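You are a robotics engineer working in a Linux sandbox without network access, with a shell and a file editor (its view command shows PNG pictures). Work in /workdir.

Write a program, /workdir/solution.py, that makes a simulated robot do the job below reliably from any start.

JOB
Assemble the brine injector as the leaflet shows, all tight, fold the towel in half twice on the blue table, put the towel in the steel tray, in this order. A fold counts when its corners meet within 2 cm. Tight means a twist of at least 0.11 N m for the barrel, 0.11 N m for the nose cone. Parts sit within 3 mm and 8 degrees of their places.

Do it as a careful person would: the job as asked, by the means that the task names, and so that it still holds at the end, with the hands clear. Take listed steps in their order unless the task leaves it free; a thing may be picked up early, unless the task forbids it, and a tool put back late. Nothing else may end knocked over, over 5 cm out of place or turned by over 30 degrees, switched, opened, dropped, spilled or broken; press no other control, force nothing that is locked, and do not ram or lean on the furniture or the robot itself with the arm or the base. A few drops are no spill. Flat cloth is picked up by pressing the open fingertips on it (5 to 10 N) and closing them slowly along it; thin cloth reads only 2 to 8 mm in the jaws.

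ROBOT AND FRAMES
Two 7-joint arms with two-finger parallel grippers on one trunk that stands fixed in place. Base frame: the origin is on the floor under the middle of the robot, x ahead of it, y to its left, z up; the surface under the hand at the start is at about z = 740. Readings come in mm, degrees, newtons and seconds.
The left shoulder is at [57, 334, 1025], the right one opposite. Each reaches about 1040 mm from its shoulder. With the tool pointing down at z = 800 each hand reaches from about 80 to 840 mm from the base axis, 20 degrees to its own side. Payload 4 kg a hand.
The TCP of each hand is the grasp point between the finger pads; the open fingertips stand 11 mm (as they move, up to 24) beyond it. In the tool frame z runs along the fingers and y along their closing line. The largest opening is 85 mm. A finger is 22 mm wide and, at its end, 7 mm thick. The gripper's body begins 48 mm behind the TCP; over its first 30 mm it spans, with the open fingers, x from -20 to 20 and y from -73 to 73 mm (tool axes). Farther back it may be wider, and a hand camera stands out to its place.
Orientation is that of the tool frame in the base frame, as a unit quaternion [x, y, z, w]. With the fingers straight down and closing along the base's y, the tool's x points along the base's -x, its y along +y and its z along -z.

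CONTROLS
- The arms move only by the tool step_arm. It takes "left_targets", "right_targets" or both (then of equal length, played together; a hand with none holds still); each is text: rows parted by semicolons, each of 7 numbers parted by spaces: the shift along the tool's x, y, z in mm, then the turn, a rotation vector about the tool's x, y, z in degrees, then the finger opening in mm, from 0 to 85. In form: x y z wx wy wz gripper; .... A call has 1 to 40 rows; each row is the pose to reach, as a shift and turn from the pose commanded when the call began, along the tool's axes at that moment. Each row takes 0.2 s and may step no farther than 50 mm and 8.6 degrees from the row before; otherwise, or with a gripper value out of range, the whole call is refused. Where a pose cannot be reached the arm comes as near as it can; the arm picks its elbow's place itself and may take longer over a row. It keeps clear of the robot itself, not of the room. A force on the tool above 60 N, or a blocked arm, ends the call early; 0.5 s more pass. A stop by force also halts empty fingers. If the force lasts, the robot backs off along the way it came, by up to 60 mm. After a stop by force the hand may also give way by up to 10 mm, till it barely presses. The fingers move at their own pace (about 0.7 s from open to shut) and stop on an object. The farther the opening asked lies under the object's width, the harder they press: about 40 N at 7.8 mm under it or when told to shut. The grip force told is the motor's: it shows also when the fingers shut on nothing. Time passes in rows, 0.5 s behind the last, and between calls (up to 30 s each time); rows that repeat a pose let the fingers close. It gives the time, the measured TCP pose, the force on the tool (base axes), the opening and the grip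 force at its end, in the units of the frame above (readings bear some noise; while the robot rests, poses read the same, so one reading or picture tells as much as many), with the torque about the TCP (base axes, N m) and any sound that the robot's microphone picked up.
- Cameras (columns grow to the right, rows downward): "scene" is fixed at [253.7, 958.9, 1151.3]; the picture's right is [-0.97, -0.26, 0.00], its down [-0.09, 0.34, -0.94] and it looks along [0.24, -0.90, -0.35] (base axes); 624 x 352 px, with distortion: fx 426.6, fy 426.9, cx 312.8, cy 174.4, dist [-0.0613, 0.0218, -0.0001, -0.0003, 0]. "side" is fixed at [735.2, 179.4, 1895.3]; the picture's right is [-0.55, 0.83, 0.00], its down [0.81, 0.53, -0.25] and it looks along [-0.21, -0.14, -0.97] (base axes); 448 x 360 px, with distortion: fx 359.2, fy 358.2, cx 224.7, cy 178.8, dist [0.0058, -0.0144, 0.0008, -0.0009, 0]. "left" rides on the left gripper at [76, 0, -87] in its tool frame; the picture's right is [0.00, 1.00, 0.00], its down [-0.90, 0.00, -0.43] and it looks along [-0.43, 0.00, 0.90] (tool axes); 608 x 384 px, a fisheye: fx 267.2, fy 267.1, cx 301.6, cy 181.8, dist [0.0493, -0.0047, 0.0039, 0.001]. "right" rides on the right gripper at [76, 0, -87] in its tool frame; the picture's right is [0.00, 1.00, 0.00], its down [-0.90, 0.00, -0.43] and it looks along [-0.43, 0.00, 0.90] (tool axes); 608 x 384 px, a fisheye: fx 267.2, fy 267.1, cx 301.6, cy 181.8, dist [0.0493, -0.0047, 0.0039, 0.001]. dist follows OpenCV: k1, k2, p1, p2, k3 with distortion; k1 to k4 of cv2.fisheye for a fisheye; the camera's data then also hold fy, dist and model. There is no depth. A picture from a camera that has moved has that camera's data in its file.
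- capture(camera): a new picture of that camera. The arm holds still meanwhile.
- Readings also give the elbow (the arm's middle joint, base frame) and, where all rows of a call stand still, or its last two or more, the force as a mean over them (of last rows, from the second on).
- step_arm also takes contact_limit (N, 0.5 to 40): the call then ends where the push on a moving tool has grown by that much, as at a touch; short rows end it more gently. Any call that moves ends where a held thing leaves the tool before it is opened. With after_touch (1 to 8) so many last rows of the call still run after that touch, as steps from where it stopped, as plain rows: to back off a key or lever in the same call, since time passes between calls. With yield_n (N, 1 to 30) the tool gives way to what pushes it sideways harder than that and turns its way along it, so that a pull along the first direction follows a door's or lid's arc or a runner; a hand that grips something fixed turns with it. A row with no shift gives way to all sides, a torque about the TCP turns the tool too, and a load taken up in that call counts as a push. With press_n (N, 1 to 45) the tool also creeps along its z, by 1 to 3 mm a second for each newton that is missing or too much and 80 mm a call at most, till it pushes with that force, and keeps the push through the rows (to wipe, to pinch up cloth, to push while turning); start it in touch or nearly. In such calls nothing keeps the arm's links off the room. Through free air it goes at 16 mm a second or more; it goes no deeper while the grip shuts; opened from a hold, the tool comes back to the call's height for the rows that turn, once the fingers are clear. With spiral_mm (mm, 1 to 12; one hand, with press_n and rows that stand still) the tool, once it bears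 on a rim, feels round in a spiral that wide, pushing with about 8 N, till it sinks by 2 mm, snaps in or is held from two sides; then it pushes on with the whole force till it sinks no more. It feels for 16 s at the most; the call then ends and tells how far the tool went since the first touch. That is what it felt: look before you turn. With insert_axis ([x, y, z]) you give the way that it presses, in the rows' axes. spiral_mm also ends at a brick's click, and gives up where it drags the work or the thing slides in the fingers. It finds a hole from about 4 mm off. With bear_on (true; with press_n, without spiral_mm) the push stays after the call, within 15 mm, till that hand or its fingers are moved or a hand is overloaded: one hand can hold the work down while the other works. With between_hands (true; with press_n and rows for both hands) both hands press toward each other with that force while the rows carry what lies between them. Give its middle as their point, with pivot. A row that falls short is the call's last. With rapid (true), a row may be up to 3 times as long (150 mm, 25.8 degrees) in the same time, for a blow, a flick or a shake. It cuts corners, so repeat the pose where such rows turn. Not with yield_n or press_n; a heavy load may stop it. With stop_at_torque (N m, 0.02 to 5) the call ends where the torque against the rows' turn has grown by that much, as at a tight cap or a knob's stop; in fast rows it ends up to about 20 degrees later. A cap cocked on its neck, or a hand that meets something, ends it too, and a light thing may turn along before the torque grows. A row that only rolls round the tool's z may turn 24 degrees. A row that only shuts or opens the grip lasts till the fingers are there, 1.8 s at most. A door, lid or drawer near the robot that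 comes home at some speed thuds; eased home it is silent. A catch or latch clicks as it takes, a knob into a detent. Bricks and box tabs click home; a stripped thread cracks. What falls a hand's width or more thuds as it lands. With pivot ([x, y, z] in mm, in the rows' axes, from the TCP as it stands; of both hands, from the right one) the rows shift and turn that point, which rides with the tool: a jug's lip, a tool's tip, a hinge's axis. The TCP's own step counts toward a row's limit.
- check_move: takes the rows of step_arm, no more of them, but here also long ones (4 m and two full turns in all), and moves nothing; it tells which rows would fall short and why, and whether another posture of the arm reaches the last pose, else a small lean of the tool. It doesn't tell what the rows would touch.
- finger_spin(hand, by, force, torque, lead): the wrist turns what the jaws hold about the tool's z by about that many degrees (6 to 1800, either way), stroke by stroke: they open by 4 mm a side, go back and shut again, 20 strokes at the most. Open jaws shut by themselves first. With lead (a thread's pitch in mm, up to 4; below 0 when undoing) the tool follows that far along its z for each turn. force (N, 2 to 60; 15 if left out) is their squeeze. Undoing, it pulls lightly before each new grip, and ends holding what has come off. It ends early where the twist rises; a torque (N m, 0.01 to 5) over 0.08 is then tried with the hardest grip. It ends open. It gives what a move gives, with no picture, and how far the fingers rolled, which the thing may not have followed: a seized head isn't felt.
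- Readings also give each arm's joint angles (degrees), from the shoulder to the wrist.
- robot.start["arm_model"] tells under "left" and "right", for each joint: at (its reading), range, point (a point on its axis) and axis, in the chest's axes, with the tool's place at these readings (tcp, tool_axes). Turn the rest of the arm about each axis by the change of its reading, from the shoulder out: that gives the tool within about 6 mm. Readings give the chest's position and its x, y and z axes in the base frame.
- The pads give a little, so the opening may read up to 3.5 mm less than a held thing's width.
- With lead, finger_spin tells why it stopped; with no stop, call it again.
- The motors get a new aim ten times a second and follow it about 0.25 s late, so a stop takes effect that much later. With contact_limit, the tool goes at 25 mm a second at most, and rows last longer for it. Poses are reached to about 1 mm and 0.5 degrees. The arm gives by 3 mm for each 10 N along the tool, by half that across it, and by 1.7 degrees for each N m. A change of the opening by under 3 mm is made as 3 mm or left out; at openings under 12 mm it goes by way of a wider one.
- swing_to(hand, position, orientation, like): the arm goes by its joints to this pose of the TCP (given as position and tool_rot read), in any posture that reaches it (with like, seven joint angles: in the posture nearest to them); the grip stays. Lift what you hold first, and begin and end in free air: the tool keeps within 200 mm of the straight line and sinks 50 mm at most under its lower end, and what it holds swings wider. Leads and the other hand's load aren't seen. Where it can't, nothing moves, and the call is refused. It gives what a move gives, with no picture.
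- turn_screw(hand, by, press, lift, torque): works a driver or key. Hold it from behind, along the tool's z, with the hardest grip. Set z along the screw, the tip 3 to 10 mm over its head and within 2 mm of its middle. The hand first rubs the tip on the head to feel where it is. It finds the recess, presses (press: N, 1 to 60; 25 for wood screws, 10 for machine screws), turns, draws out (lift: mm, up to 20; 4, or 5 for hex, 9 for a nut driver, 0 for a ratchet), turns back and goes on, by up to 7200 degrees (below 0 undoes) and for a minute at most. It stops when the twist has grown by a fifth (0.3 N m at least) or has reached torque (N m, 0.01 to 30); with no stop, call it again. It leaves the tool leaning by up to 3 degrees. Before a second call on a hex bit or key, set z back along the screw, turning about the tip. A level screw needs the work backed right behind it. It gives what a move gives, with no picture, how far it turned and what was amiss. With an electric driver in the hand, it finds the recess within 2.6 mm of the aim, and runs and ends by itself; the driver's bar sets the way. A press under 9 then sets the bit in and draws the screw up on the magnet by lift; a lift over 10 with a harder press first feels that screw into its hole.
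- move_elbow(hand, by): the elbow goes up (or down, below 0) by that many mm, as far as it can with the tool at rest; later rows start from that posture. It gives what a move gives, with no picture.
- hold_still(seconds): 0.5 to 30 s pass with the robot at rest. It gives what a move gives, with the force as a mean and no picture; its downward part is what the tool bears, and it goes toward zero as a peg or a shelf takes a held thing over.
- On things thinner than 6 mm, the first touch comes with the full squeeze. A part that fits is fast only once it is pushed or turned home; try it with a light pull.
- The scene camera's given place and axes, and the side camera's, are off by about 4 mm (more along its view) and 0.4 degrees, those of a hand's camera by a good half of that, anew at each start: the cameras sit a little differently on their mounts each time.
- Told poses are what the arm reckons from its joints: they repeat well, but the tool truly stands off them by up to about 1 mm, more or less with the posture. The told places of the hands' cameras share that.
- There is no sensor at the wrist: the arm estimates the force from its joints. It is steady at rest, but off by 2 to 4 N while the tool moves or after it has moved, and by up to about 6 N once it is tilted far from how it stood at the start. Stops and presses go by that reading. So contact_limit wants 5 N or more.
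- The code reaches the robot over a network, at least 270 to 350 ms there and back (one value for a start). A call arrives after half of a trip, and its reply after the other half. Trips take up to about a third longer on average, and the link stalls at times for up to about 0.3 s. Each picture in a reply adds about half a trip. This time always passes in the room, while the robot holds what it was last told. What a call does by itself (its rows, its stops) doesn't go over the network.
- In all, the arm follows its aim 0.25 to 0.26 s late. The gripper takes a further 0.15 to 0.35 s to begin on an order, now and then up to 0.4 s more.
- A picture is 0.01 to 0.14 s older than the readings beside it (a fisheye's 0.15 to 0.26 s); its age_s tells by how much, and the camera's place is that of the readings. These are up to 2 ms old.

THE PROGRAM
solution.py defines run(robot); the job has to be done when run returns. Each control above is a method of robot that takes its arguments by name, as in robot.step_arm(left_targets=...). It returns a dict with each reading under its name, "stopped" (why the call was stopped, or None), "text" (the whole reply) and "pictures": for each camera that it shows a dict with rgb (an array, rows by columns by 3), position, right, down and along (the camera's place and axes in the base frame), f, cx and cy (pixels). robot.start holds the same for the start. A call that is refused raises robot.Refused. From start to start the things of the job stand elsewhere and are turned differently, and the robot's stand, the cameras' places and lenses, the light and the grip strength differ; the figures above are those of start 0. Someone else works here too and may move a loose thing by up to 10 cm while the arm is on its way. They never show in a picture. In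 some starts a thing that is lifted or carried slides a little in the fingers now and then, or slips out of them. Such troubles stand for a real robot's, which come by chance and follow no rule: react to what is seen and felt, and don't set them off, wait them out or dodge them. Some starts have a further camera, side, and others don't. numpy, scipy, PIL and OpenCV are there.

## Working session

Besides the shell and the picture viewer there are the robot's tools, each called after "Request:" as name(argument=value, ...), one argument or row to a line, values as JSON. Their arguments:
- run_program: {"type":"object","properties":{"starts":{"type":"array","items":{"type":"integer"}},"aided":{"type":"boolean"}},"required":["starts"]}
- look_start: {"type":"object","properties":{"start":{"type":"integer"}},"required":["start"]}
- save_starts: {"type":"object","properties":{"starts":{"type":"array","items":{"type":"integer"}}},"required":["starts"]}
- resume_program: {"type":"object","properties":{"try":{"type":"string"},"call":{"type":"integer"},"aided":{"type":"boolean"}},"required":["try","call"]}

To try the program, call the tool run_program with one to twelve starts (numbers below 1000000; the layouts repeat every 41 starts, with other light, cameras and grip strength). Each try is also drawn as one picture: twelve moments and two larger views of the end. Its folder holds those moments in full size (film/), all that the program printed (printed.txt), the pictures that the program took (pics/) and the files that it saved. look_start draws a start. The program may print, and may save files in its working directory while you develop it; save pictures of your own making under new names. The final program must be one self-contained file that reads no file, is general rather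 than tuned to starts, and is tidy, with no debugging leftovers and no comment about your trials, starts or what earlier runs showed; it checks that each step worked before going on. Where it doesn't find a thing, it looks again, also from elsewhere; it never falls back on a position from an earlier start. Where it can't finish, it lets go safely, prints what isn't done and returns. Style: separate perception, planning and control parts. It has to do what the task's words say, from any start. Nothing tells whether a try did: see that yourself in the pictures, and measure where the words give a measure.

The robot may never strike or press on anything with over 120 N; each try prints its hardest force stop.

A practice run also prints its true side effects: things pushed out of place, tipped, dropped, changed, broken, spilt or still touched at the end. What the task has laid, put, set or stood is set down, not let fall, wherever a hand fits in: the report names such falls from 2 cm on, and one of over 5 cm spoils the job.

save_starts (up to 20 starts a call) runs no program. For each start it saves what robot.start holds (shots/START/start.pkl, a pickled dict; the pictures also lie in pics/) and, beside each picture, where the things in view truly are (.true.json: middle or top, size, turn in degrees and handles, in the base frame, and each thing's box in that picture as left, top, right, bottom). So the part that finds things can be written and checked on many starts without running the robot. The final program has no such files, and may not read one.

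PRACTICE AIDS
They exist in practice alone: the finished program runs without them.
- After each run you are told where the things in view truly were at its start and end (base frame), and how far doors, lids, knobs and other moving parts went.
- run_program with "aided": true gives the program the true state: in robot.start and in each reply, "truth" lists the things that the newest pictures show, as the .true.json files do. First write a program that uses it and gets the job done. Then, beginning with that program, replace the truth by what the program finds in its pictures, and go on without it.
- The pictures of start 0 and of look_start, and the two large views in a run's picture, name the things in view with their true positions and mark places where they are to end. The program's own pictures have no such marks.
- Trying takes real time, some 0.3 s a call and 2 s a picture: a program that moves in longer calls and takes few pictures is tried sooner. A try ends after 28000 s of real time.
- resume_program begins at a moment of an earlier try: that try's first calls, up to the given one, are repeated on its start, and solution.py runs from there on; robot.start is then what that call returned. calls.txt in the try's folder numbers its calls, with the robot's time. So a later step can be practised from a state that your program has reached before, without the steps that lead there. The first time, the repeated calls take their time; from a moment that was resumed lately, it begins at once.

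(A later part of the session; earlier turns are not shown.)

```bash
cd /workdir; cat exp/dbg.py exp/e8.py exp/e10.py exp/which.py; cat tools/common.py; cat tmp/tv.py; cat tools/lv.sh
```

```text
# ---- practice only ----
import pickle, time, traceback
np.set_printoptions(precision=1, suppress=True, linewidth=170)
LOG = open('log.txt', 'w')
TRUTH = {}
COUNT = [0]
TAG = ['']
PART = {p.name: p for p in PARTS}
def log(*a): print(*a, file=LOG, flush=True)
def take_truth(r):
    for t in r.get('truth') or []:
        TRUTH[{'steel tray': 'tray'}.get(t['name'], t['name'])] = t
class Spy:
    def __init__(self, robot):
        self.robot, self.start, self.Refused = robot, robot.start, robot.Refused
        self.last = robot.start; self.n = 0; self.rig = None
        take_truth(robot.start)
        pickle.dump(robot.start, open('start.pkl', 'wb'))
    def __getattr__(self, name):
        def call(**kw):
            t0 = self.last.get('t', 0)
            try:
                r = getattr(self.robot, name)(**kw)
            except self.robot.Refused as e:
                log('REFUSED', name, {k: v for k, v in kw.items() if 'targets' not in k}, e); raise
            self.n += 1
            take_truth(r)
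            if name == 'capture' and kw['camera'] == 'scene': pass
            elif name == 'capture':
                COUNT[0] += 1
                state = {k: v for k, v in self.last.items() if k not in ('pictures', 'text', 'truth', 'arm_model')}
                extra = {}
                if self.rig:
                    extra = dict(things={k: (b.pose.p, b.pose.R) for k, b in self.rig.things.items()},
                                 mounts={a.name: (a.mount.p, a.mount.R) for a in self.rig.arms},
                                 loads={a.name: a.load and (a.load.pose.p, a.load.pose.R) for a in self.rig.arms},
                                 table=dict(self.rig.table_colours))
                f = 'v%03d_%s_%s.pkl' % (COUNT[0], kw['camera'], TAG[0].replace(' ', '-'))
                pickle.dump({'pic': r['pictures'][kw['camera']], 'state': state, 'truth': r.get('truth'), **extra}, open(f, 'wb'))
                log('  #%d %s' % (self.n, f))
            elif name == 'check_move':
                if 'every row is in reach' not in r['text']: log('  #%d check' % self.n, r['text'][:300])
            elif 'left_position' in r:
                dq = max(np.abs(np.array(r[h + '_joint angles']) - self.last[h + '_joint angles']).max() for h in ('left', 'right'))
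                self.last = r
                hands = [h for h in ('left', 'right') if kw.get('hand') == h or h + '_targets' in kw] or ['left']
                text = [l for l in r['text'].split('\n') if l and not l.startswith(('t:', 'left_', 'right_', 'chest', 'truth')) and 'joints allow a turn' not in l]
                opts = {k: v for k, v in kw.items() if 'targets' not in k and k not in ('hand', 'position', 'orientation', 'like')}
                log('  #%d %s t=%.1f' % (self.n, name, r['t']), *['%s %s F%s w%.1f' % (h[0], np.array(r[h + '_position']), np.array(r[h + '_ft_force']), r[h + '_gripper_width']) for h in hands],
                    opts or '', 'rows %d' % (1 + [v for k, v in kw.items() if 'targets' in k][0].count(';')) if name == 'step_arm' else '', 'q%d' % dq, ' '.join(text)[:400], ('dq %.0f' % np.abs(np.array(r[kw['hand'] + '_joint angles']) - kw['like']).max()) if 'like' in kw else '')
            return r
        return call
def true_body(name):
    t = TRUTH[name]; shape = PART[name].shape
    yaw = t['yaw'] + (90 if name in ('plunger', 'winged cap') else 0)
    R = turn(Z, yaw) @ turn(Y, t['tilt'])
    p = resting(PART[name], t['centre'], R, max(740, t['foot_top_z'][0])); q = Pose(np.array(t['centre']) - R @ shape.middle, R)
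    return PART[name].at(p if abs(p.p[2] - q.p[2]) < 1.1 else q)
def tb(n):
    t = TRUTH[n]; return 'truth %s t%d y%d z%s' % (t['centre'], t['tilt'], t['yaw'], t['foot_top_z'])
def tw():
    t = TRUTH['towel']; c = np.array(t['own_corners'])
    return 'own %s open %s top %s' % ((c - [0, 0, 740]).astype(int).tolist(), t['lies_open'], t['top_z'] - 740), 'gaps', sorted(int(norm(a - b)) for a, b in itertools.combinations(c, 2)), {k: v for k, v in t.items() if k not in ('name', 'centre', 'corners', 'own_corners', 'lies_open', 'top_z', 'box')} or ''
def safe(f, *a):
    try: return f(*a)
    except Exception as e: return '-'
def wrap_method(owner, name, before=None, after=None):
    old = owner[name] if isinstance(owner, dict) else getattr(owner, name)
    def new(*a, **k):
        try: before and before(*a, **k)
        except Exception: log('SPYERR', traceback.format_exc())
        t0 = time.process_time()
        r = old(*a, **k); CPU[0] = time.process_time() - t0
        try: after and after(r, *a, **k)
        except Exception: log('SPYERR', traceback.format_exc())
        return r
    if isinstance(owner, dict): owner[name] = new
    else: setattr(owner, name, new)
CPU = [0]
def tag(t): TAG[0] = t
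def spy_all(rig):
    G = globals(); now = lambda: 't=%.0f' % rig.reply['t']
    real_print = print
    G['print'] = lambda *a, **k: real_print(*a, **k) if k else (real_print(*a), log('PRINT', *a))
    wrap_method(Scout, 'survey', lambda s: tag('survey'), lambda r, s: [log('SURVEY', now(), n, b.middle, b.axis, safe(tb, n)) for n, b in s.things.items() if n in PART or n == 'stand'])
    wrap_method(G, 'search', None, lambda r, p, *a: log('SEARCH', p.name, r[0] and r[0].middle, '%.2f' % r[1], 'cpu %.1f' % CPU[0], safe(tb, p.name)))
    wrap_method(G, 'find_furniture', None, lambda r, v: log('FURN', [(n, b.pose.p[:2].round().tolist(), round(float(s), 2)) for n, (b, s) in r.items()]))
    wrap_method(G, 'find_tray', None, lambda r, v: log('TRAY', r[0].pose.p, '%.0f %.2f' % (bearing(r[0].pose.R[:, 0]), r[1]), TRUTH.get('tray', {}).get('top')))
    wrap_method(Scout, 'hunt', lambda s, p, spot: (tag(p.name + ' hunt'), log('HUNT', p.name, spot, safe(tb, p.name))))
    wrap_method(Assembly, 'persist', lambda s, p, aim: (tag(p.name + ' look'), log('=====', p.name, aim, now())))
    wrap_method(G, 'plan_step', None, lambda r, *a: log('STEP', 'cpu %.1f' % CPU[0], r and ' '.join(map(str, (r.arm.name, r.part.name, r.kind, r.pick.hold.slant, 'hold', r.pick.hold.tool.p, 'costs', np.array([r.pick.hold.cost, r.pick.cost, r.place.cost]), 'open', r.pick.opening, r.place.opening, 'pick z', r.pick.tool.R[:, 2], 'place z', r.place.tool.R[:, 2])))))
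    scores = []
    wrap_method(G, 'recognise', None, lambda r, *a: scores.append(r[1]))
    wrap_method(G, 'match', None, lambda r, e, b, reaches: len(reaches) == 1 and log('SEEN', e[0].part.name, b.middle, b.axis, 'scores %.2f %.2f' % (scores[-1], r), safe(tb, e[0].part.name)))
    wrap_method(Assembly, 'take', lambda s, step: tag(step.part.name + ' take'), lambda r, s, step: log('TAKEN', 'width %.1f' % step.arm.width))
    wrap_method(Assembly, 'line_up', lambda s, p, place: tag(p.name + ' align'), lambda r, s, p, place: log('MOUTH', r and r.p))
    wrap_method(StandViews, 'held', None, lambda r, s, pose, tool: log('HELD', s.part.name, r[0].middle, r[0].axis, 'sup %.2f' % r[1], 'change', (tool.inverse() @ r[0].middle) - (tool.inverse() @ (pose @ s.part.shape.middle)), rotvec(tool.R.T @ r[0].pose.R @ pose.R.T @ tool.R), 'off', s.mouth() - r[0].pose.p, 'known', [round(getattr(k, 'support', -1), 2) for k in s.known], 'cpu %.1f' % CPU[0], safe(tb, s.part.name)))
    wrap_method(Assembly, 'bring', None, lambda r, s, *a: log('   bottom', (s.hand.pose @ s.hand.load.pose).p - TABLE_Z * Z, 'TOUCH' * bool(r)))
    wrap_method(Assembly, 'insert', lambda s, p, m: tag(p.name + ' insert'), lambda r, s, p, m: log('INSERT', r, (s.hand.pose @ s.hand.load.pose).p - TABLE_Z * Z))
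    wrap_method(Assembly, 'press', None, lambda r, s, c: log('PRESSED', 'clicks', rig.clicks - c, s.hand.load and s.held_pose().p - TABLE_Z * Z))
    wrap_method(Assembly, 'press_down', lambda s, p, *a: (tag(p.name + ' pressdown'), log('PRESS DOWN')))
    wrap_method(Assembly, 'feel_for_way', lambda s, p, m: log('CAUGHT'), lambda r, s, p, m: log('FELT', r and r.p - m.p))
    wrap_method(Scout, 'mind_board', None, lambda r, *a: r or log('BOARD MOVED'))
    wrap_method(Assembly, 'spin', None, lambda r, s, *a: log('SPIN', r, {k: v for k, v in rig.reply.items() if not k.startswith(('left', 'right', 'chest', 'truth', 'text', 'pic'))}))
    wrap_method(Assembly, 'check', lambda s, p, seat: tag(p.name + ' done'))
    wrap_method(StandViews, 'seated', None, lambda r, s, pose: log('SEATED', s.part.name, r[0].pose.p - TABLE_Z * Z, 'rise %.1f' % (r[0].pose.p[2] - pose.p[2]), 'sup %.2f' % r[1], safe(tb, s.part.name)))
    def looked(o, s):
        log('LOOK', now(), 'folds', len(s.folds), 'area %.2f' % (o.area / 101500), 'rect %.0f %.0f %.2f' % o.rectangle()[1:], 'weaves', [(len(w.cells), w.last.astype(int).tolist(), w.hems.round(1).tolist()) for w in o.weaves[:2]], *safe(tw))
    wrap_method(TowelWork, 'inspect', lambda s: tag('inspect%d' % len(s.folds)), looked)
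    def planned(r, *a):
        option, courses = r; tag('pre')
        if courses and len(option.stages) > 4: log('PLAN', '%.1fs' % CPU[0], 'optcost %.1f' % option.cost, 'fold', np.array(option.folded), 'span %.0f' % norm(option.stages[2][0].point - option.stages[2][-1].point), 'drop %.0f' % (option.stages[4][0].point[2] - 752), 'lean %.0f' % option.stages[4][0].lean, 'front %.0f way %.0f' % (bearing(front_of(option.stages[0])), bearing(front_of(option.stages[-1]))), [(c.arm.name, round(float(c.cost), 1), c.poses[1].p.round().tolist(), round(angle_between(c.poses[1].R[:, 2], -Z))) for c in courses])
    wrap_method(G, 'plan_handling', None, planned)
    def drawn(r, s, courses, stages, step):
        log('DRAW', stages.start, r, [c.arm.width for c in courses])
        if HANG and len(courses[0].poses) > 6 and (stages.start == 3 and courses[0].poses[5].p[2] < 950 or stages.start == 5 and s.folds):
            tag('hang%d' % len(s.folds)); rig.robot.capture(camera='scene'); log('HANG', *safe(tw))
            if s.folds: rig.look(courses[0].arm)
    wrap_method(TowelWork, 'draw', None, drawn)
    wrap_method(Outline, 'likeness_near', None, lambda r, *a: log('LIKE', r))
HANG = False
def begin(robot):
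    robot = Spy(robot); rig = robot.rig = Rig(robot); spy_all(rig)
    return rig, Scout(rig)
def guarded(rig, *jobs):
    for job in jobs:
        try: job()
        except Exception: log('FAIL', traceback.format_exc()); print('FAIL', traceback.format_exc().splitlines()[-1]); rig.let_go()
    log('END t=%.0f cpu %.0f' % (rig.reply['t'], time.process_time()))
def towel_only(rig, scout):
    far = scout.overview()
    rig.things['injector'] = Body(Shape(Lathe((22, 70), (22, 240)), Box((-8, -40, 70), (8, 40, 85)), Lathe((8, 12), (8, 52), at=(-52, 0))), rig.things['stand'].pose)
    rig.things.update({n: true_body(n) for n in PART if n in TRUTH})
    rig.things['towel'] = find_towel(far[2:], rig.things) or scout.hunt_towel()
    TowelWork(rig, scout).run()
def assembly_only(rig, scout):
    scout.survey(); Assembly(rig, scout).run()
def run(robot):
    rig, scout = begin(robot)
    guarded(rig, lambda: assembly_only(rig, scout), lambda: TowelWork(rig, scout).run())
class TimeUp(BaseException): pass
def cap_time(rig, limit):
    old = Rig.call
    def call(self, *a, **k):
        if self.reply['t'] > limit: raise TimeUp()
        return old(self, *a, **k)
    Rig.call = call
def pinch_test(work, edge, outward, name, mode, opening, press, lean=0, sweep=1.0, gap=8):
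    global SWEEP, SWING
    rig = work.rig; SWEEP = sweep; SWING = 0
    nip = Nip(edge - ((1 + sweep) * opening / 2 - gap) * outward, outward, lean, True) if mode == 'x' else Nip(edge - gap * outward, np.cross(Z, outward))
    option, courses = plan_handling(Planner([rig.right], rig.things), [Handling([[nip], [nip.moved(60 * Z)], [nip.moved(10 * Z)]], 0)], opening)
    log('TEST', name, mode, opening, press, lean, sweep, gap, edge, courses and round(angle_between(courses[0].poses[1].R[:, 2], -Z)))
    if not courses: return
    c = courses[0]; stops = list(zip(c.way, c.joints))
    rig.lead(c.arm, stops[:1], opening, rig.aside(rig.left, edge), stops, stay=True)
    work.pinch(courses, opening, press); w = c.arm.width
    work.draw(courses, slice(2, 3), 12); tag('test-' + name); rig.look(c.arm); rig.robot.capture(camera='scene')
    log('RESULT', name, mode, opening, press, lean, sweep, gap, 'width %.1f %.1f' % (w, c.arm.width), *safe(tw))
    work.draw(courses, slice(3, 4), 12); rig.play({c.arm: [(c.arm.aim, width) for width in (16, 32)]}); rig.line(c.arm, c.arm.pose @ Pose(-55 * Z), step=20)
TESTS = [('x', 40, 7, 8, 1), ('a', 40, 20, 0, 1, 22), ('x', 50, 7, 4, 1), ('a', 75, 10, 0, 1, 22), ('x', 40, 7, 16, 1), ('x', 70, 7, 4, 0), ('a', 22, 12, 0, 1, 22), ('x', 50, 12, 0, 1),
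         ('x', 30, 7, 12, 2), ('a', 40, 32, 0, 1, 22), ('x', 40, 7, 28, 1), ('a', 40, 10, 0, 1, 3), ('x', 28, 7, 10, 1), ('a', 40, 4, 0, 1, 22)]
def tests_after_fold(first):
    def second(floor, outline, spine):
        work = WORK[0]; edge, out, depth = edge_of(outline, spine); L = outline.rectangle()[1]; side = np.cross(Z, out); mid = edge - depth / 2 * out
        spots = [('corner1', edge - depth * out + (L / 2 - 30) * side, -out), ('corner2', edge - depth * out - (L / 2 - 30) * side, -out), ('middle', edge - depth * out, -out),
                 ('end1', mid + L / 2 * side + 25 * out, side), ('end2', mid - L / 2 * side + 25 * out, -side), ('spine', edge, out)]
        for i, (name, point, outward) in enumerate(spots):
            try: pinch_test(work, point, outward, name, *(TESTS[(first + i) % len(TESTS)] if name != 'spine' else [('x', 40, 7, 8, 1), ('a', 40, 10, 0, 1, 12)][first % 2]))
            except Trouble as e: log('TEST TROUBLE', e); work.rig.let_go()
        work.inspect(); raise TimeUp()
    globals()['second_folds'] = second
WORK = []
def run(robot):
    global HANG, LAST_LEAN, LAST_HEIGHT, UNFLIPPED, SCOOP_LEAN, SCOOP
    rig, scout = begin(robot); s = which_start(); log('START', s, time.time())
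    if s == 40: return print(time.time())
    wrap_method(TowelWork, 'run', lambda w: WORK.append(w))
    tests, direct = {2: 0, 5: 5, 7: 10, 12: 1}, {16: (8, 40), 19: (14, 40), 4: (4, 40), 8: (8, 50)}
    try:
        if s in tests or s in direct:
            HANG = True; cap_time(rig, 430)
            if s in (5, 19): LAST_LEAN = -15
            if s in (7, 4): LAST_HEIGHT = 22
            if s in (12, 8): UNFLIPPED = -8
            if s in tests: tests_after_fold(tests[s])
            else:
                SCOOP_LEAN, opening = direct[s]; SCOOP = opening - 8; TowelWork.PINCHES.update({1: (opening, 7), 2: (opening, 7)})
            guarded(rig, lambda: towel_only(rig, scout))
        else:
            cap_time(rig, 1000)
            if s == 1:
                old = Assembly.press
                Assembly.press = lambda self, clicks: None if self.hand.load else old(self, clicks)
            guarded(rig, lambda: assembly_only(rig, scout))
    except TimeUp:
        log('TIMEUP'); print('time up')
TOWELS = {0: [558, -160], 1: [441, -77], 2: [525, -96], 3: [508, -124], 4: [514, -7], 5: [469, -171], 6: [629, -112], 7: [587, 17], 8: [558, -32], 9: [654, -173], 10: [586, -155], 11: [508, -136], 12: [354, -110], 13: [429, -192], 14: [529, -79], 15: [514, -150], 16: [489, -43], 17: [616, -53], 18: [565, -27], 19: [556, 18], 20: [570, -230], 21: [587, 26], 22: [564, -115], 23: [586, -26], 24: [429, -35], 25: [523, -40], 26: [619, -87], 27: [555, -135], 28: [601, -41], 29: [627, -79], 30: [490, -103], 31: [479, -34], 32: [568, -129], 33: [473, -88], 34: [471, -139], 35: [548, -78], 36: [526, -14], 37: [518, 9], 38: [522, -133], 39: [470, -129], 40: [559, -154]}
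def which_start(): return min(TOWELS, key=lambda k: norm(np.array(TOWELS[k]) - TRUTH["towel"]["centre"][:2])) if "towel" in TRUTH else -1
import sys,glob,pickle,json,os,time
sys.path.insert(0,'/workdir/src'); sys.path.insert(0,'/workdir/tools')
for _f in sorted(glob.glob('/workdir/src/*.py')): exec(compile(open(_f).read(),_f,'exec'))
from mont import mont
from truth import truth,starts
np.set_printoptions(precision=2,suppress=True,linewidth=170)
I=Pose(np.zeros(3))
def tool(v,n): return Pose(v.state[n+'_position'],Rotation.from_quat(v.state[n+'_tool_rot']).as_matrix())
def loadv(f,mount=None):
    d=pickle.load(open(f,'rb')); cam=os.path.basename(f).split('_')[1]
    v=View(d['pic'],d.get('table',{}).get(cam)); v.state=d['state']; v.data=d; v.file=f; v.cam=cam; v.told=v.pose
    v.truth={{'steel tray':'tray'}.get(t['name'],t['name']):t for t in d.get('truth') or []}
    if mount is None and 'mounts' in d: mount=Pose(*d['mounts'][cam])
    if mount is not None: v.pose=v.pose@mount
    v.hiding=[Body(hand_shape(v.state[n+'_gripper_width']),tool(v,n)) for n in('left','right')]
    return v
def files(run,s,tag='*',cam='*'): return sorted(glob.glob('/workdir/runs/%03d_start%d/v*_%s_%s.pkl'%(run,s,cam,tag.replace(' ','-'))))
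def runstarts(run): return sorted(int(d.split('start')[1]) for d in glob.glob('/workdir/runs/%03d_start*'%run))
def start_views(s,run=None):
    st=pickle.load(open(f'/workdir/shots/{s}/start.pkl' if run is None else '/workdir/runs/%03d_start%d/start.pkl'%(run,s),'rb'))
    class Rb: start=st
    rig=Rig(Rb)
    return rig,[rig.view(a,st['pictures'][a.name]) for a in rig.arms]
def rectify(v,origin,ax,ay,w,h,s):
    gx,gy=np.meshgrid(np.arange(int(w*s))/s,np.arange(int(h*s))/s)
    P=origin+gx[...,None]*ax+gy[...,None]*ay
    uv=v.project(P).astype(np.float32)
    return cv2.remap(v.rgb,uv[...,0],uv[...,1],cv2.INTER_LANCZOS4)
def save(f,rgb): cv2.imwrite(f,np.ascontiguousarray(rgb[:,:,::-1]))
def grid(im,s,x0,y0,step=20):
    im=np.ascontiguousarray(im)
    for x in range(int(np.ceil(x0/step))*step,int(x0+im.shape[1]/s),step):
        cv2.line(im,(int((x-x0)*s),0),(int((x-x0)*s),im.shape[0]),(0,255,0),1); cv2.putText(im,str(x),(int((x-x0)*s)+2,10),0,0.4,(255,255,0))
    for y in range(int(np.ceil(y0/step))*step,int(y0+im.shape[0]/s),step):
        cv2.line(im,(0,int((y-y0)*s)),(im.shape[1],int((y-y0)*s)),(0,255,0),1); cv2.putText(im,str(y),(2,int((y-y0)*s)-2),0,0.4,(255,255,0))
    return im
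def gam(im,g=0.6): return (255*(im/255.)**g).astype(np.uint8)
def label(im,t,y=12):
    im=np.ascontiguousarray(im); cv2.putText(im,str(t),(2,y),0,0.45,(0,0,0),3); cv2.putText(im,str(t),(2,y),0,0.45,(0,255,255),1); return im
def crop(v,p,half,size,g=0.75):
    """BGR crop round a 3D point, half = mm"""
    c=v.project(p); h=half*v.focal[0]/norm(p-v.pose.p)
    gx,gy=np.meshgrid(*[np.linspace(-h,h,size)]*2)
    return np.ascontiguousarray(gam(cv2.remap(v.rgb,np.float32(gx+c[0]),np.float32(gy+c[1]),cv2.INTER_CUBIC),g)[:,:,::-1])
def draw(v,bodies,p,half,size,g=0.75):
    im=crop(v,p,half,size,g); c=v.project(p); h=half*v.focal[0]/norm(p-v.pose.p)
    for b in bodies:
        pts,_,_=outline(b.shape,b.pose,v.pose.p,(),half/25)
        for q in (v.project(pts)-c+h)*(size-1)/(2*h):
            x,y=q.round().astype(int)
            if 0<=x<size and 0<=y<size: im[y:y+2,x:x+2]=(0,255,0)
    return im
def overlay(s,scale=4,pad=14,size=None):
    pts=s.project(s.body.pose@s.local)
    if len(pts)==0: return np.zeros((50,50,3),np.uint8)
    lo=np.maximum(pts.min(0)-pad,0).astype(int); hi=(pts.max(0)+pad).astype(int)
    crop=gam(s.view.rgb,0.75)[lo[1]:hi[1],lo[0]:hi[0],::-1]
    if size: scale=size/max(crop.shape[:2])
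    im=cv2.resize(crop,None,fx=scale,fy=scale,interpolation=cv2.INTER_CUBIC)
    for p,e,t in zip(pts,s.edges,s.trust):
        q=((p-lo+0.5)*scale-0.5).round().astype(int); cv2.circle(im,tuple(map(int,q)),1,(0,0,255),-1)
        if t>0.3: q=((e-lo+0.5)*scale-0.5).round().astype(int); cv2.circle(im,tuple(map(int,q)),1,(0,255,0),-1)
    return im
def tune(build,d,free,reach=(4,3,2,1.5,1.5),verbose=True):
    """build(d) -> list of lists of sightings. Coordinate search on dims."""
    d=np.array(d,float)
    def cost(dd,r):
        num=den=0
        for S in build(dd):
            fit(S,(r,r))
            for s in S:
                e=s.linearise()[0]; num+=(s.trust*np.exp(-0.5*(e/(0.45*r))**2)).sum(); den+=len(e)
        return -num/den
    for r in reach:
        h=0.17*r
        for i in free:
            e=np.zeros(len(d)); e[i]=h
            a,b,c=cost(d-e,r),cost(d,r),cost(d+e,r)
            cur=a-2*b+c
            st=np.clip(0.5*(a-c)/cur,-1.5,1.5) if cur>1e-5 else (np.sign(a-c) if abs(a-c)>1e-3 else 0)
            d=d+st*e
        if verbose: print(r,d,round(cost(d,r),3),flush=True)
    return d
def true_body(t):
    shape=PART[t['name']].shape
    R=turn(Z,t['yaw']+(90 if t['name'] in('plunger','winged cap') else 0))@turn(Y,t['tilt'])
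    p=resting(PART[t['name']],t['centre'],R,max(740,t['foot_top_z'][0])); q=Pose(np.array(t['centre'])-R@shape.middle,R)
    return PART[t['name']].at(p if abs(p.p[2]-q.p[2])<1.1 else q)
PART={p.name:p for p in PARTS}
def true_scene(s):
    T=truth(s); t=np.array(T['blue table']['top']); th={'table':TABLE}
    th['table top']=Body(TABLE_TOP,Pose(t)); th['stand']=Body(STAND,Pose(t+[-50,245,0]))
    if 'drying board' in T: b=T['drying board']; th['board']=Body(BOARD,on_table(*b['centre'][:2],b['yaw']+90))
    if 'tray' in T: b=T['tray']; th['tray']=Body(TRAY,on_table(*b['top'][:2],b['yaw']))
    if 'leaflet' in T:
        l=T['leaflet']; R=turn(Z,wrap(l['yaw']+90,180)); th['leaflet']=Body(LEAFLET,Pose(vec(*l['centre'][:2],740)-R@vec(96,0,0),R@LEAFLET_LEAN))
    for n in PART:
        if n in T: th[n]=true_body(T[n])
    return th
def show_outline(o,c,half=200,size=390,truth=None):
    s=size/(2*half); im=np.ascontiguousarray(gam(rectify(o.view,vec(c[0]+half,c[1]+half,742),-Y,-X,2*half,2*half,s),0.8)[:size,:size,::-1])
    q=lambda p:(int((c[1]+half-p[1])*s),int((c[0]+half-p[0])*s))
    for i in range(0,len(o.points),3): cv2.circle(im,q(o.points[i]),1,(255,0,0) if o.free[i] else (0,0,0),-1)
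    for w,col in zip(o.weaves,((0,200,0),(255,0,255),(0,200,255))):
        for p in w.points: cv2.circle(im,q(p),3,col,-1)
    if o.weaves:
        w=o.weaves[0]; f=w.frame(vec(0,0)); cv2.line(im,q(f[0]),q(f[0]+2*f[1]),(0,0,0),2); cv2.circle(im,q(f[0]),5,(0,0,0),2)
        label(im,'%dx%d c%d h%s'%(*w.last+1,len(w.cells),' '.join('%.1f'%h for h in w.hems.ravel())),size-6)
    for k in truth or []: cv2.drawMarker(im,q(k),(0,0,0),0,8); cv2.putText(im,'%d'%(k[2]-740),(q(k)[0]+4,q(k)[1]-3),0,0.4,(0,0,0))
    return im
def sheet(ims,cols,f='tmp/a.png'):
    ims=list(ims); ims+=[np.zeros_like(ims[0])]*(-len(ims)%cols); cv2.imwrite('/workdir/'+f,np.vstack([np.hstack(ims[i:i+cols]) for i in range(0,len(ims),cols)]))
import sys; sys.path.insert(0,'tools')
from common import *
run=int(sys.argv[1]); ims=[]; size=int(os.environ.get('S',260)); cols=int(os.environ.get('C',6))
for a in sys.argv[2:]:
    s,_,n=a.partition(':'); s=int(s); row=[]
    fs=files(run,s,'inspect*'); fs=[fs[int(i)] for i in n.split(',')] if n else fs[:2*cols]
    for f in fs:
        v=loadv(f)
        if 'towel' not in v.truth: continue
        t=v.truth['towel']; c=vec(*t['centre'][:2],740)
        shapes={'table top':TABLE_TOP,'stand':STAND,'board':BOARD,'tray':TRAY,'leaflet':LEAFLET}
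        th={k:Body(shapes[k],Pose(*p)) for k,p in v.data['things'].items() if k in shapes}
        t0=time.time(); o=Outline(v,th,c)
        row.append(label(show_outline(o,c,225,size,t['own_corners']),'%d %s f%s'%(s,os.path.basename(f)[:4],f[-5])))
    ims+=row+([] if n else [np.zeros_like(row[0])]*(-len(row)%cols))
sheet(ims,cols); print(time.time()-t0)
#!/bin/bash
# lv.sh run start [from-regex] [to-regex]: compact log
f=$(printf 'runs/%03d_start%d/log.txt' $1 $2)
sed -n "/${3:-.}/,/${4:-ZZZZ}/p" /workdir/$f | sed -E "s/(left|right) joints allow a turn about the tool's z of: \[[^]]*\]//g; s/: the force on the tool changed by as much as was asked; the commanded pose now lies on the row's line, as far along as the tool got/ TOUCH/; s/step_arm //; s/\{'contact_limit': ([0-9.]+)\}/cl\1/; s/ +/ /g"
```

```bash
cd /workdir; ls tmp/src_ctx8; diff <(sed -n 1,400p tmp/src_ctx8/h_plan3.py) src/h_plan3.py | head -220; cat tools/fake.py | head -120; cat tmp/fk3.py
```

```text
a_geom.py
b_kin.py
c_shapes.py
c_things.py
d_view.py
e_fit.py
f_furniture.py
g_parts.py
g_towel.py
h_plan.py
h_plan2.py
h_plan3.py
i_control.py
j_scout.py
k_assembly.py
l_towel.py
m_job.py
9a10
> SCOOP, SCOOP_LEAN, SWEEP, SWING = 32.0, 8.0, 1.0, 12.0
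18a20,29
>     scoop: bool = False  # the outer finger starts beyond the cloth's edge, and sweeps all its layers up to the inner one
> 
>     def moved(self, shift):
>         return dataclasses.replace(self, point=self.point + shift)
> 
>     def opened(self, opening):
>         """Where the fingers begin to close."""
>         lean = max(self.lean - SWING, min(self.lean, SCOOP_LEAN))
>         shift = opening / 2 * (SWEEP * self.outward + math.sin(math.radians(lean)) * Z)
>         return Nip(self.point + shift, self.outward, lean) if self.scoop else self
25c36
< def abreast(middle, outward, span, lean=0.0, count=2):
---
> def abreast(middle, outward, span, count=2):
27c38,46
<     return [Nip(middle + k * span * np.cross(Z, outward), outward, lean) for k in ((-0.5, 0.5) if count == 2 else (0,))]
---
>     return [Nip(middle + k * span * np.cross(Z, outward), outward) for k in ((-0.5, 0.5) if count == 2 else (0,))]
> 
> 
> def scoop_at(edge, outward, lean=0.0):
>     return Nip(edge - SCOOP * outward, outward, max(lean, SCOOP_LEAN), True)
> 
> 
> def front_of(nips):
>     return nips[0].outward if len(nips) == 1 else unit(np.cross(nips[1].point - nips[0].point, Z))
54c73
<     nips = [dataclasses.replace(nips[0], point=nips[0].point + (rise + 6 * (rise > 0)) * Z), *nips[1:]]
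---
>     nips = [nips[0].moved((rise + 6 * (rise > 0)) * Z), *nips[1:]]
57c76
<         poses = [poses[0].shifted(70 * Z), *poses, poses[-1] @ Pose(-55 * Z)]
---
>         poses = [nips[0].opened(opening).tool(side, pitch).shifted(70 * Z), *poses, poses[-1] @ Pose(-55 * Z)]
65c84
<             cost = strain + abs(pitch) / 14 + 4 * shortfall(room, 25) + np.abs(joints[0] - arm.joints).max() / 150
---
>             cost = strain + abs(pitch) / (4 if nips[0].scoop else 14) + 4 * shortfall(room, 25) + np.abs(joints[0] - arm.joints).max() / 150
125c144
<     outward = nips[0].outward if len(nips) == 1 else unit(np.cross(nips[1].point - nips[0].point, Z))
---
>     outward = front_of(nips)
131,132c150,153
<     return [nips, [Nip(nip.point + 40 * Z, nip.outward) for nip in nips],
<             *(abreast(point, direction, span, leaning, len(nips)) for point, direction, leaning in stages)]
---
>     twists = [turn(Z, nip.scoop * (bearing(nip.outward) - bearing(outward))) for nip in nips]
>     return [nips, [nip.moved(40 * Z) for nip in nips],
>             *([Nip(later.point, twist @ direction, leaning + nip.lean)
>                for nip, twist, later in zip(nips, twists, abreast(point, direction, span, len(nips)))] for point, direction, leaning in stages)]
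144c165
<             swing = angle_between(sum(nip.outward for nip in nips), way)
---
>             swing = angle_between(front_of(nips), way)
152c173
<     return [Nip(nip.point, -nip.outward) for nip in nips[::-1]]
---
>     return [nip if nip.scoop else Nip(nip.point, -nip.outward) for nip in nips[::-1]]
191,192c212,213
<     return [option for pair in (nips, turned_round(nips))
<             for option in layings(floor, pair, 0.995 * (spine - 2 * ASIDE), depth - HAIRPIN, spine + 20, cost, (spine, depth))]
---
>     span, drop = 0.995 * spine - sum(SCOOP if nip.scoop else ASIDE for nip in nips), depth - (8 if nips[0].scoop else HAIRPIN)
>     return [option for pair in (nips, turned_round(nips)) for option in layings(floor, pair, span, drop, spine + 20, cost, (spine, depth))]
204c225
<             cost = 0.6 * (np.prod(STRIPES - 1) - len(weave.cells)) + 10 * (2 - weave.hems[axis].sum()) - 2 * axis
---
>             cost = 0.6 * (np.prod(STRIPES - 1) - len(weave.cells)) + 10 * (2 - weave.hems[axis].sum()) - 4 * axis
209,210c230,231
< def edge_nips(outline, direction, span=0.0):
<     """Nips at that edge of the folded towel which faces this way, and how far the cloth would hang from them."""
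---
> def edge_of(outline, direction):
>     """That edge of the folded towel which faces this way: its middle, its outward direction and the towel's depth from it."""
212,214c233,235
<     outward, size = max(((sign * pose.R[:, i], size) for i, size in enumerate(sizes) for sign in (1, -1)),
<                         key=lambda side: side[0] @ direction)
<     return abreast(pose.p + (size / 2 - INSET) * outward, outward, span, 0, 1 + (span > 0)), size - INSET - 15
---
>     outward, depth = max(((sign * pose.R[:, i], size) for i, size in enumerate(sizes) for sign in (1, -1)),
>                          key=lambda side: side[0] @ direction)
>     return pose.p + depth / 2 * outward, outward, depth
219,222c240,245
<     pose, length, width, _ = outline.rectangle()
<     nips, drop = edge_nips(outline, spine, length - 2 * ASIDE)
<     return (halvings(floor, abreast(pose.p, pose.R[:, 0], width - 2 * ASIDE), width, length / 2, 0)
<             + layings(floor, nips, length - 2 * ASIDE, drop, length + 20, 25))
---
>     edge, outward, depth = edge_of(outline, spine)
>     length = outline.rectangle()[1]
>     nips = abreast(edge - INSET * outward, outward, length - 2 * ASIDE)
>     lean = math.degrees(math.asin((180 + 2 * SCOOP - depth) / 220))  # so that the hands keep clear of each other
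>     return (halvings(floor, [scoop_at(edge, outward, lean), scoop_at(edge - depth * outward, -outward, lean)], depth, length / 2, 0)
>             + layings(floor, nips, length - 2 * ASIDE, depth - INSET - 15, length + 20, 25))
227c250
<     nips, drop = edge_nips(outline, spine)
---
>     edge, outward, depth = edge_of(outline, spine)
229,230c252,253
<     return [Handling(hang_and_draw(nips, 0, drop, way, tray.pose.p + reach * way + 5 * Z, 30, 0, 55),
<                      cost + angle_between(nips[0].outward, way) / 60) for way, reach, cost in ways]
---
>     return [Handling(hang_and_draw([scoop_at(edge, outward)], 0, depth - SCOOP, way, tray.pose.p + reach * way + 5 * Z, 30, 0, 55),
>                      cost + angle_between(outward, way) / 60) for way, reach, cost in ways]
"""Kinematic stand-in for the robot: catches coding errors before a real try."""
import sys,pickle,json,glob,os,copy,time
import numpy as np
from scipy.spatial.transform import Rotation
sys.path.insert(0,'/workdir/tools')
from truth import truth
class Refused(Exception): pass
class Fake:
    Refused=Refused; grip=2.5; spins=0
    def __init__(self,s,G):
        self.G=G; self.start=pickle.load(open(f'/workdir/shots/{s}/start.pkl','rb')); self.start['truth']=list(truth(s).values())
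        self.r={k:v for k,v in self.start.items() if k not in('pictures','truth')}; self.r['stopped']=None; self.r['text']=''
        self.K={n:G['Kinematics'](self.start,n) for n in('left','right')}
    def pose(self,n): return self.G['Pose'](self.r[n+'_position'],Rotation.from_quat(self.r[n+'_tool_rot']).as_matrix())
    def swing_to(self,hand,position,orientation,like):
        self.r=dict(self.r); self.r['t']+=1.3+np.abs(np.array(like)-self.r[hand+'_joint angles']).max()/20
        self.r[hand+'_position']=position; self.r[hand+'_tool_rot']=orientation; self.r[hand+'_joint angles']=like; return self.r
    def step_arm(self,**kw):
        self.r=dict(self.r)
        for n in('left','right'):
            if n+'_targets' in kw:
                rows=np.array([[float(x) for x in r.split()] for r in kw[n+'_targets'].split(';')]); assert len(rows)<=40
                Ps=[self.G['Pose'](np.zeros(3))]+[self.G['Pose'](r[:3],self.G['from_rotvec'](r[3:6])) for r in rows]
                g=np.max([a.gap(b) for a,b in zip(Ps,Ps[1:])],axis=0)
                if g[0]>50 or g[1]>8.6: print('FAKE: row too long',g); raise Refused('row')
                for r_ in Ps[1:-1]:
                    q,c=self.K[n].postures([self.pose(n)@r_]); c=c[0]+np.abs(q[0]-self.r[n+'_joint angles']).max(-1)/3
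                    if np.isfinite(c.min()): self.r[n+'_joint angles']=q[0,c.argmin()].tolist()
                P=self.pose(n)@self.G['Pose'](rows[-1,:3],self.G['from_rotvec'](rows[-1,3:6]))
                self.r[n+'_position']=P.p.tolist(); self.r[n+'_tool_rot']=Rotation.from_matrix(P.R).as_quat().tolist(); self.r[n+'_gripper_width']=max(rows[-1,6],self.grip if n=='left' else 2.5)
                q,c=self.K[n].postures([P]); c=c[0]+np.abs(q[0]-self.r[n+'_joint angles']).max(-1)/3
                if np.isinf(c.min()): print('FAKE: out of reach',n,P.p)
                else: self.r[n+'_joint angles']=q[0,c.argmin()].tolist()
        self.r['t']+=1.0+0.2*len(rows); return self.r
    def check_move(self,**kw): return {'text':'every row is in reach','stopped':None}
    def hold_still(self,**kw): return self.r
    def finger_spin(self,**kw):
        self.spins+=1; r=dict(self.r); r['t']+=65 if self.spins%2 else 5; self.r=dict(r); r.update({'stopped':'twist','text':'fingers rolled: %d'%(690 if self.spins%2 else 2)}); return r
    def capture(self,camera):
        pic=dict(self.start['pictures'][camera]); G=self.G
        if camera in('left','right'):
            C=self.pose(camera)@G['CAMERA']; pic.update(position=C.p,right=C.R[:,0],down=C.R[:,1],along=C.R[:,2])
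            if 'render' in G: pic['rgb']=G['render'](pic,self)
        return {'pictures':{camera:pic},'stopped':None,'text':''}
if __name__=='__main__':
    d='/workdir/tmp/fake/'+sys.argv[1]; os.makedirs(d,exist_ok=True); os.chdir(d)
    for s in sys.argv[1:]:
        for f in glob.glob('*.pkl'): os.remove(f)
        G={}; exec(compile(open(os.environ.get('SOL','/workdir/solution.py')).read(),'solution.py','exec'),G); t=time.time()
        F=Fake(int(s),G); G['SEED']=int(s); G['run'](F); print(s,'sim %.0f cpu %.1f'%(F.r['t'],time.time()-t),'swings',open('log.txt').read().count('swing_to'),[l.strip() for l in open('log.txt') if l.startswith('PRINT') or ('Error' in l or 'Failure' in l or 'Trouble' in l) and 'raise' not in l],flush=True)
exec(open('/workdir/tmp/fk2.py').read())
def pickle_dump(*a): pass
pickle = type('P', (), {'dump': staticmethod(pickle_dump)})
def find_furniture(views):
    T = TRUTH; t = np.array(T['blue table']['top']); b = T['drying board']
    l = T.get('leaflet', {'yaw': -90, 'centre': t + [150, 80, 0]}); R = turn(Z, wrap(l['yaw'] + 90, 180))
    th = {'table top': Body(TABLE_TOP, Pose(t)), 'stand': Body(STAND, Pose(t + [-50, 245, 0]), colour='white'), 'board': Body(BOARD, on_table(*b['centre'][:2], b['yaw'] + 90)),
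          'tray': Body(TRAY, on_table(*T['tray'].get('top', T['tray'].get('centre'))[:2], T['tray']['yaw'])), 'leaflet': Body(LEAFLET, Pose(vec(*l['centre'][:2], 740) - R @ vec(96, 0, 0), R @ LEAFLET_LEAN))}
    CLOTH.update(pose=on_table(*T['towel']['centre'][:2], 37 * SEED), size=(230, 220), cut=(-10, -120)[SEED % 2]); CLOTH['tray'] = th['tray']
    return {n: (b, 1) for n, b in th.items()}
def find_tray(views): return CLOTH['tray'], 1
def camera_mount(*a): return Pose(np.zeros(3))
def refine(body, *a, **k): return body, 1
def find_towel(*a): return heap_round(np.array(TRUTH['towel']['centre']) + 95 * Lathe.CIRCLE, 55)
def search(part, *a): return true_body(part.name), 0.9
def recognise(part, views, spot, things, reach): return things[part.name], 0.9
class Evidence:
    def __init__(self, view, part, things): self.part = part
def match(*a): return 0.9
Scout.mind_board = lambda self, view: True
class StandViews:
    known = []
    def __init__(self, views, things, part, pose): self.things, self.part = things, part
    def mouth(self): return self.things['stand'].pose @ vec(self.part.place, 0, self.part.entry)
    def held(self, pose, tool): return self.part.at(pose), 0.9
    def seated(self, pose): return self.part.at(pose), 0.9
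_take, _bring, _release, _press = Assembly.take, Assembly.bring, Assembly.release, Assembly.press
def take(self, step): self.rig.robot.robot.grip = step.pick.hold.width; self.part = step.part; return _take(self, step)
def release(self, arm, access): _release(self, arm, access); self.rig.robot.robot.grip = 2.5
def bring(self, pose, step, limit=6):
    low = TABLE_Z + self.part.seat + 1 - pose.p[2]
    _bring(self, pose.shifted(max(low, 0) * Z), step, limit); return low > 0
def press(self, clicks): self.rig.clicks += (SEED % 2 == 0 or not self.hand.load)
Assembly.take, Assembly.bring, Assembly.release, Assembly.press = take, bring, release, press
```

```bash
cd /workdir; tools/lv.sh 11 7 "LOOK t=1[45]" "TEST corner2" | cut -c1-330; sed -n 55,70p runs/011_start7/calls.txt | cut -c1-200
```

```text
LOOK t=155 folds 0 area 0.91 rect 325 291 0.89 weaves [(42, [7, 7], [[1.0, 0.0], [0.9, 0.6]])] own [[755, 157, 22], [417, 193, 4], [404, -104, 1], [683, -107, 3]] open 0.87 top 32.0 gaps [274, 279, 297, 340, 400, 437] 
PLAN 0.2s optcost 10.0 fold [290. 175.] span 245 drop 155 lean 0 front -2 way 0 [('right', 0.2, [581.0, -81.0, 764.0], 0), ('left', 1.3, [590.0, 162.0, 766.0], 14)]
 #52 t=160.0 l [589.6 162.3 836.3] F[ 0.6 1.7 -0.6] w40.7 r [581.7 -80.2 834.5] F[ 0.8 -1. 1.1] w39.6 rows 9 q33 
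 #53 v010_left_pre.pkl
LIKE 0.9452593786118973
 #54 t=162.4 l [589.5 161.7 775.1] F[1.1 2.3 1. ] w40.7 r [581.2 -79.9 773.6] F[ 1.1 -1.3 0.2] w39.6 rows 5 q7 
 #55 t=169.4 l [590.9 159.3 767.2] F[0.1 2.1 6.2] w2.2 r [582.1 -80.2 765.3] F[ 0.3 -0.8 6.1] w2.2 {'press_n': 7} rows 16 q1 
 #56 t=171.2 l [587.9 162.8 802.5] F[0.5 2.1 0.9] w2.2 r [580.5 -81.6 799.7] F[ 1.1 -2.1 -0.7] w2.2 rows 5 q4 
DRAW 2 True [2.2, 2.2]
 #57 t=175.3 l [406.6 147. 957.3] F[ 1.3 3.4 -0.2] w2.2 r [ 406.8 -103.5 955. ] F[-1. -0.5 0.7] w2.2 rows 16 q31 
DRAW 3 True [2.2, 2.2]
HANG own [[408, 164, 30], [390, 159, 31], [410, -131, 27], [425, -125, 29]] open 0.07 top 207.0 gaps [16, 18, 286, 289, 290, 295] 
 #59 t=180.3 l [621.5 147.5 788.5] F[ 1. 1.7 -0.2] w2.2 r [ 621.4 -102.2 786.5] F[-0.1 -1.9 0.5] w2.2 rows 18 q34 
DRAW 5 True [2.2, 2.2]
 #60 t=182.6 l [621.4 147.7 788.8] F[1. 1.5 0.2] w32.6 r [ 621.3 -102.2 786.6] F[-0.2 -1.9 0.4] w32.6 rows 2 q0 
 #61 t=184.6 l [621.3 161.2 842. ] F[ 0. 1.8 -0.2] w32.6 r [ 621.4 -102.5 842.2] F[0. 1. 1.2] w32.6 rows 6 q6 
 #63 t=188.5 l [ 463.3 368.2 1061.2] F[ 0.6 0.6 -0.9] w32.6 r [ 497.8 19.3 1021.1] F[-0.8 -1.5 1.3] w85.1 rows 13 q101 
 #64 v011_right_inspect1.pkl
LOOK t=188 folds 1 area 0.54 rect 302 184 1.00 weaves [(21, [3, 7], [[1.0, 0.0], [0.4, 0.4]])] own [[471, 167, 1], [467, 165, 5], [469, -132, 3], [470, -129, 1]] open 0.5 top 15.0 gaps [3, 6, 294, 296, 297, 299] 
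TEST corner1 x 40 7 28 1 8 [462.1 138.5 740. ] 28
 #66 t=193.0 r [462.5 138.6 840.2] F[-0.9 -0.2 1.5] w40.0 rows 13 q42 
 #67 t=194.8 r [463.1 138.7 780.5] F[-1. -1. 0.6] w40.0 rows 5 q6 
 #68 t=199.2 r [486.5 139.6 768.2] F[-3.2 -0.2 8.1] w3.7 {'press_n': 7} rows 16 q2 
 #69 t=201.3 r [482.4 138.2 816.7] F[-0.7 -0.1 0.6] w3.7 rows 6 q6 
DRAW 2 True [3.7]
 #70 v012_right_test-corner1.pkl
RESULT corner1 x 40 7 28 1 8 width 3.7 3.7 own [[498, 165, 48], [486, 163, 52], [459, -116, 3], [462, -114, 1]] open 0.47 top 65.0 gaps [4, 12, 282, 284, 285, 287] 
 #72 t=204.1 r [482.6 138.8 771.6] F[-1.7 -0.6 1.1] w3.3 rows 5 q6 
DRAW 3 True [3.3]
 #73 t=205.9 r [482.5 139. 771.6] F[-1.7 -0.7 1. ] w32.6 rows 2 q0 
 #74 t=207.6 r [456.6 138.7 819.8] F[-2. -0.6 -0.2] w32.6 rows 4 q6 
TEST corner2 a 40 10 0 1 3 [ 465.5 -103.7 740. ] 0
55 169.4 s step_arm
56 171.2 s step_arm
57 175.3 s step_arm
58 175.6 s capture
59 180.3 s step_arm
60 182.6 s step_arm
61 184.6 s step_arm
62 185.1 s check_move
63 188.5 s step_arm
64 188.9 s capture
65 189.5 s check_move
66 193.0 s step_arm
67 194.8 s step_arm
68 199.2 s step_arm
69 201.3 s step_arm
70 201.6 s capture
```

```bash
cd /workdir; rm -f tmp/a.png; S=200 C=10 python tmp/tv.py 011 2 5 7 12 16 19 4 8; for s in 2 5 7 12 16 19 4 8; do echo == $s; grep -E "^(PLAN|LOOK|DRAW . False)" runs/011_start$s/log.txt | sed -E 's/ own .*//; s/\[\(.(right|left).*//' | awk '/^LOOK/{printf "%s\n",$0; next}{print "     "$0}' | cut -c1-150 | head -24; done > tmp/o.txt; wc tmp/o.txt
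```

```text
0.25715041160583496
  161  2558 13040 tmp/o.txt
```

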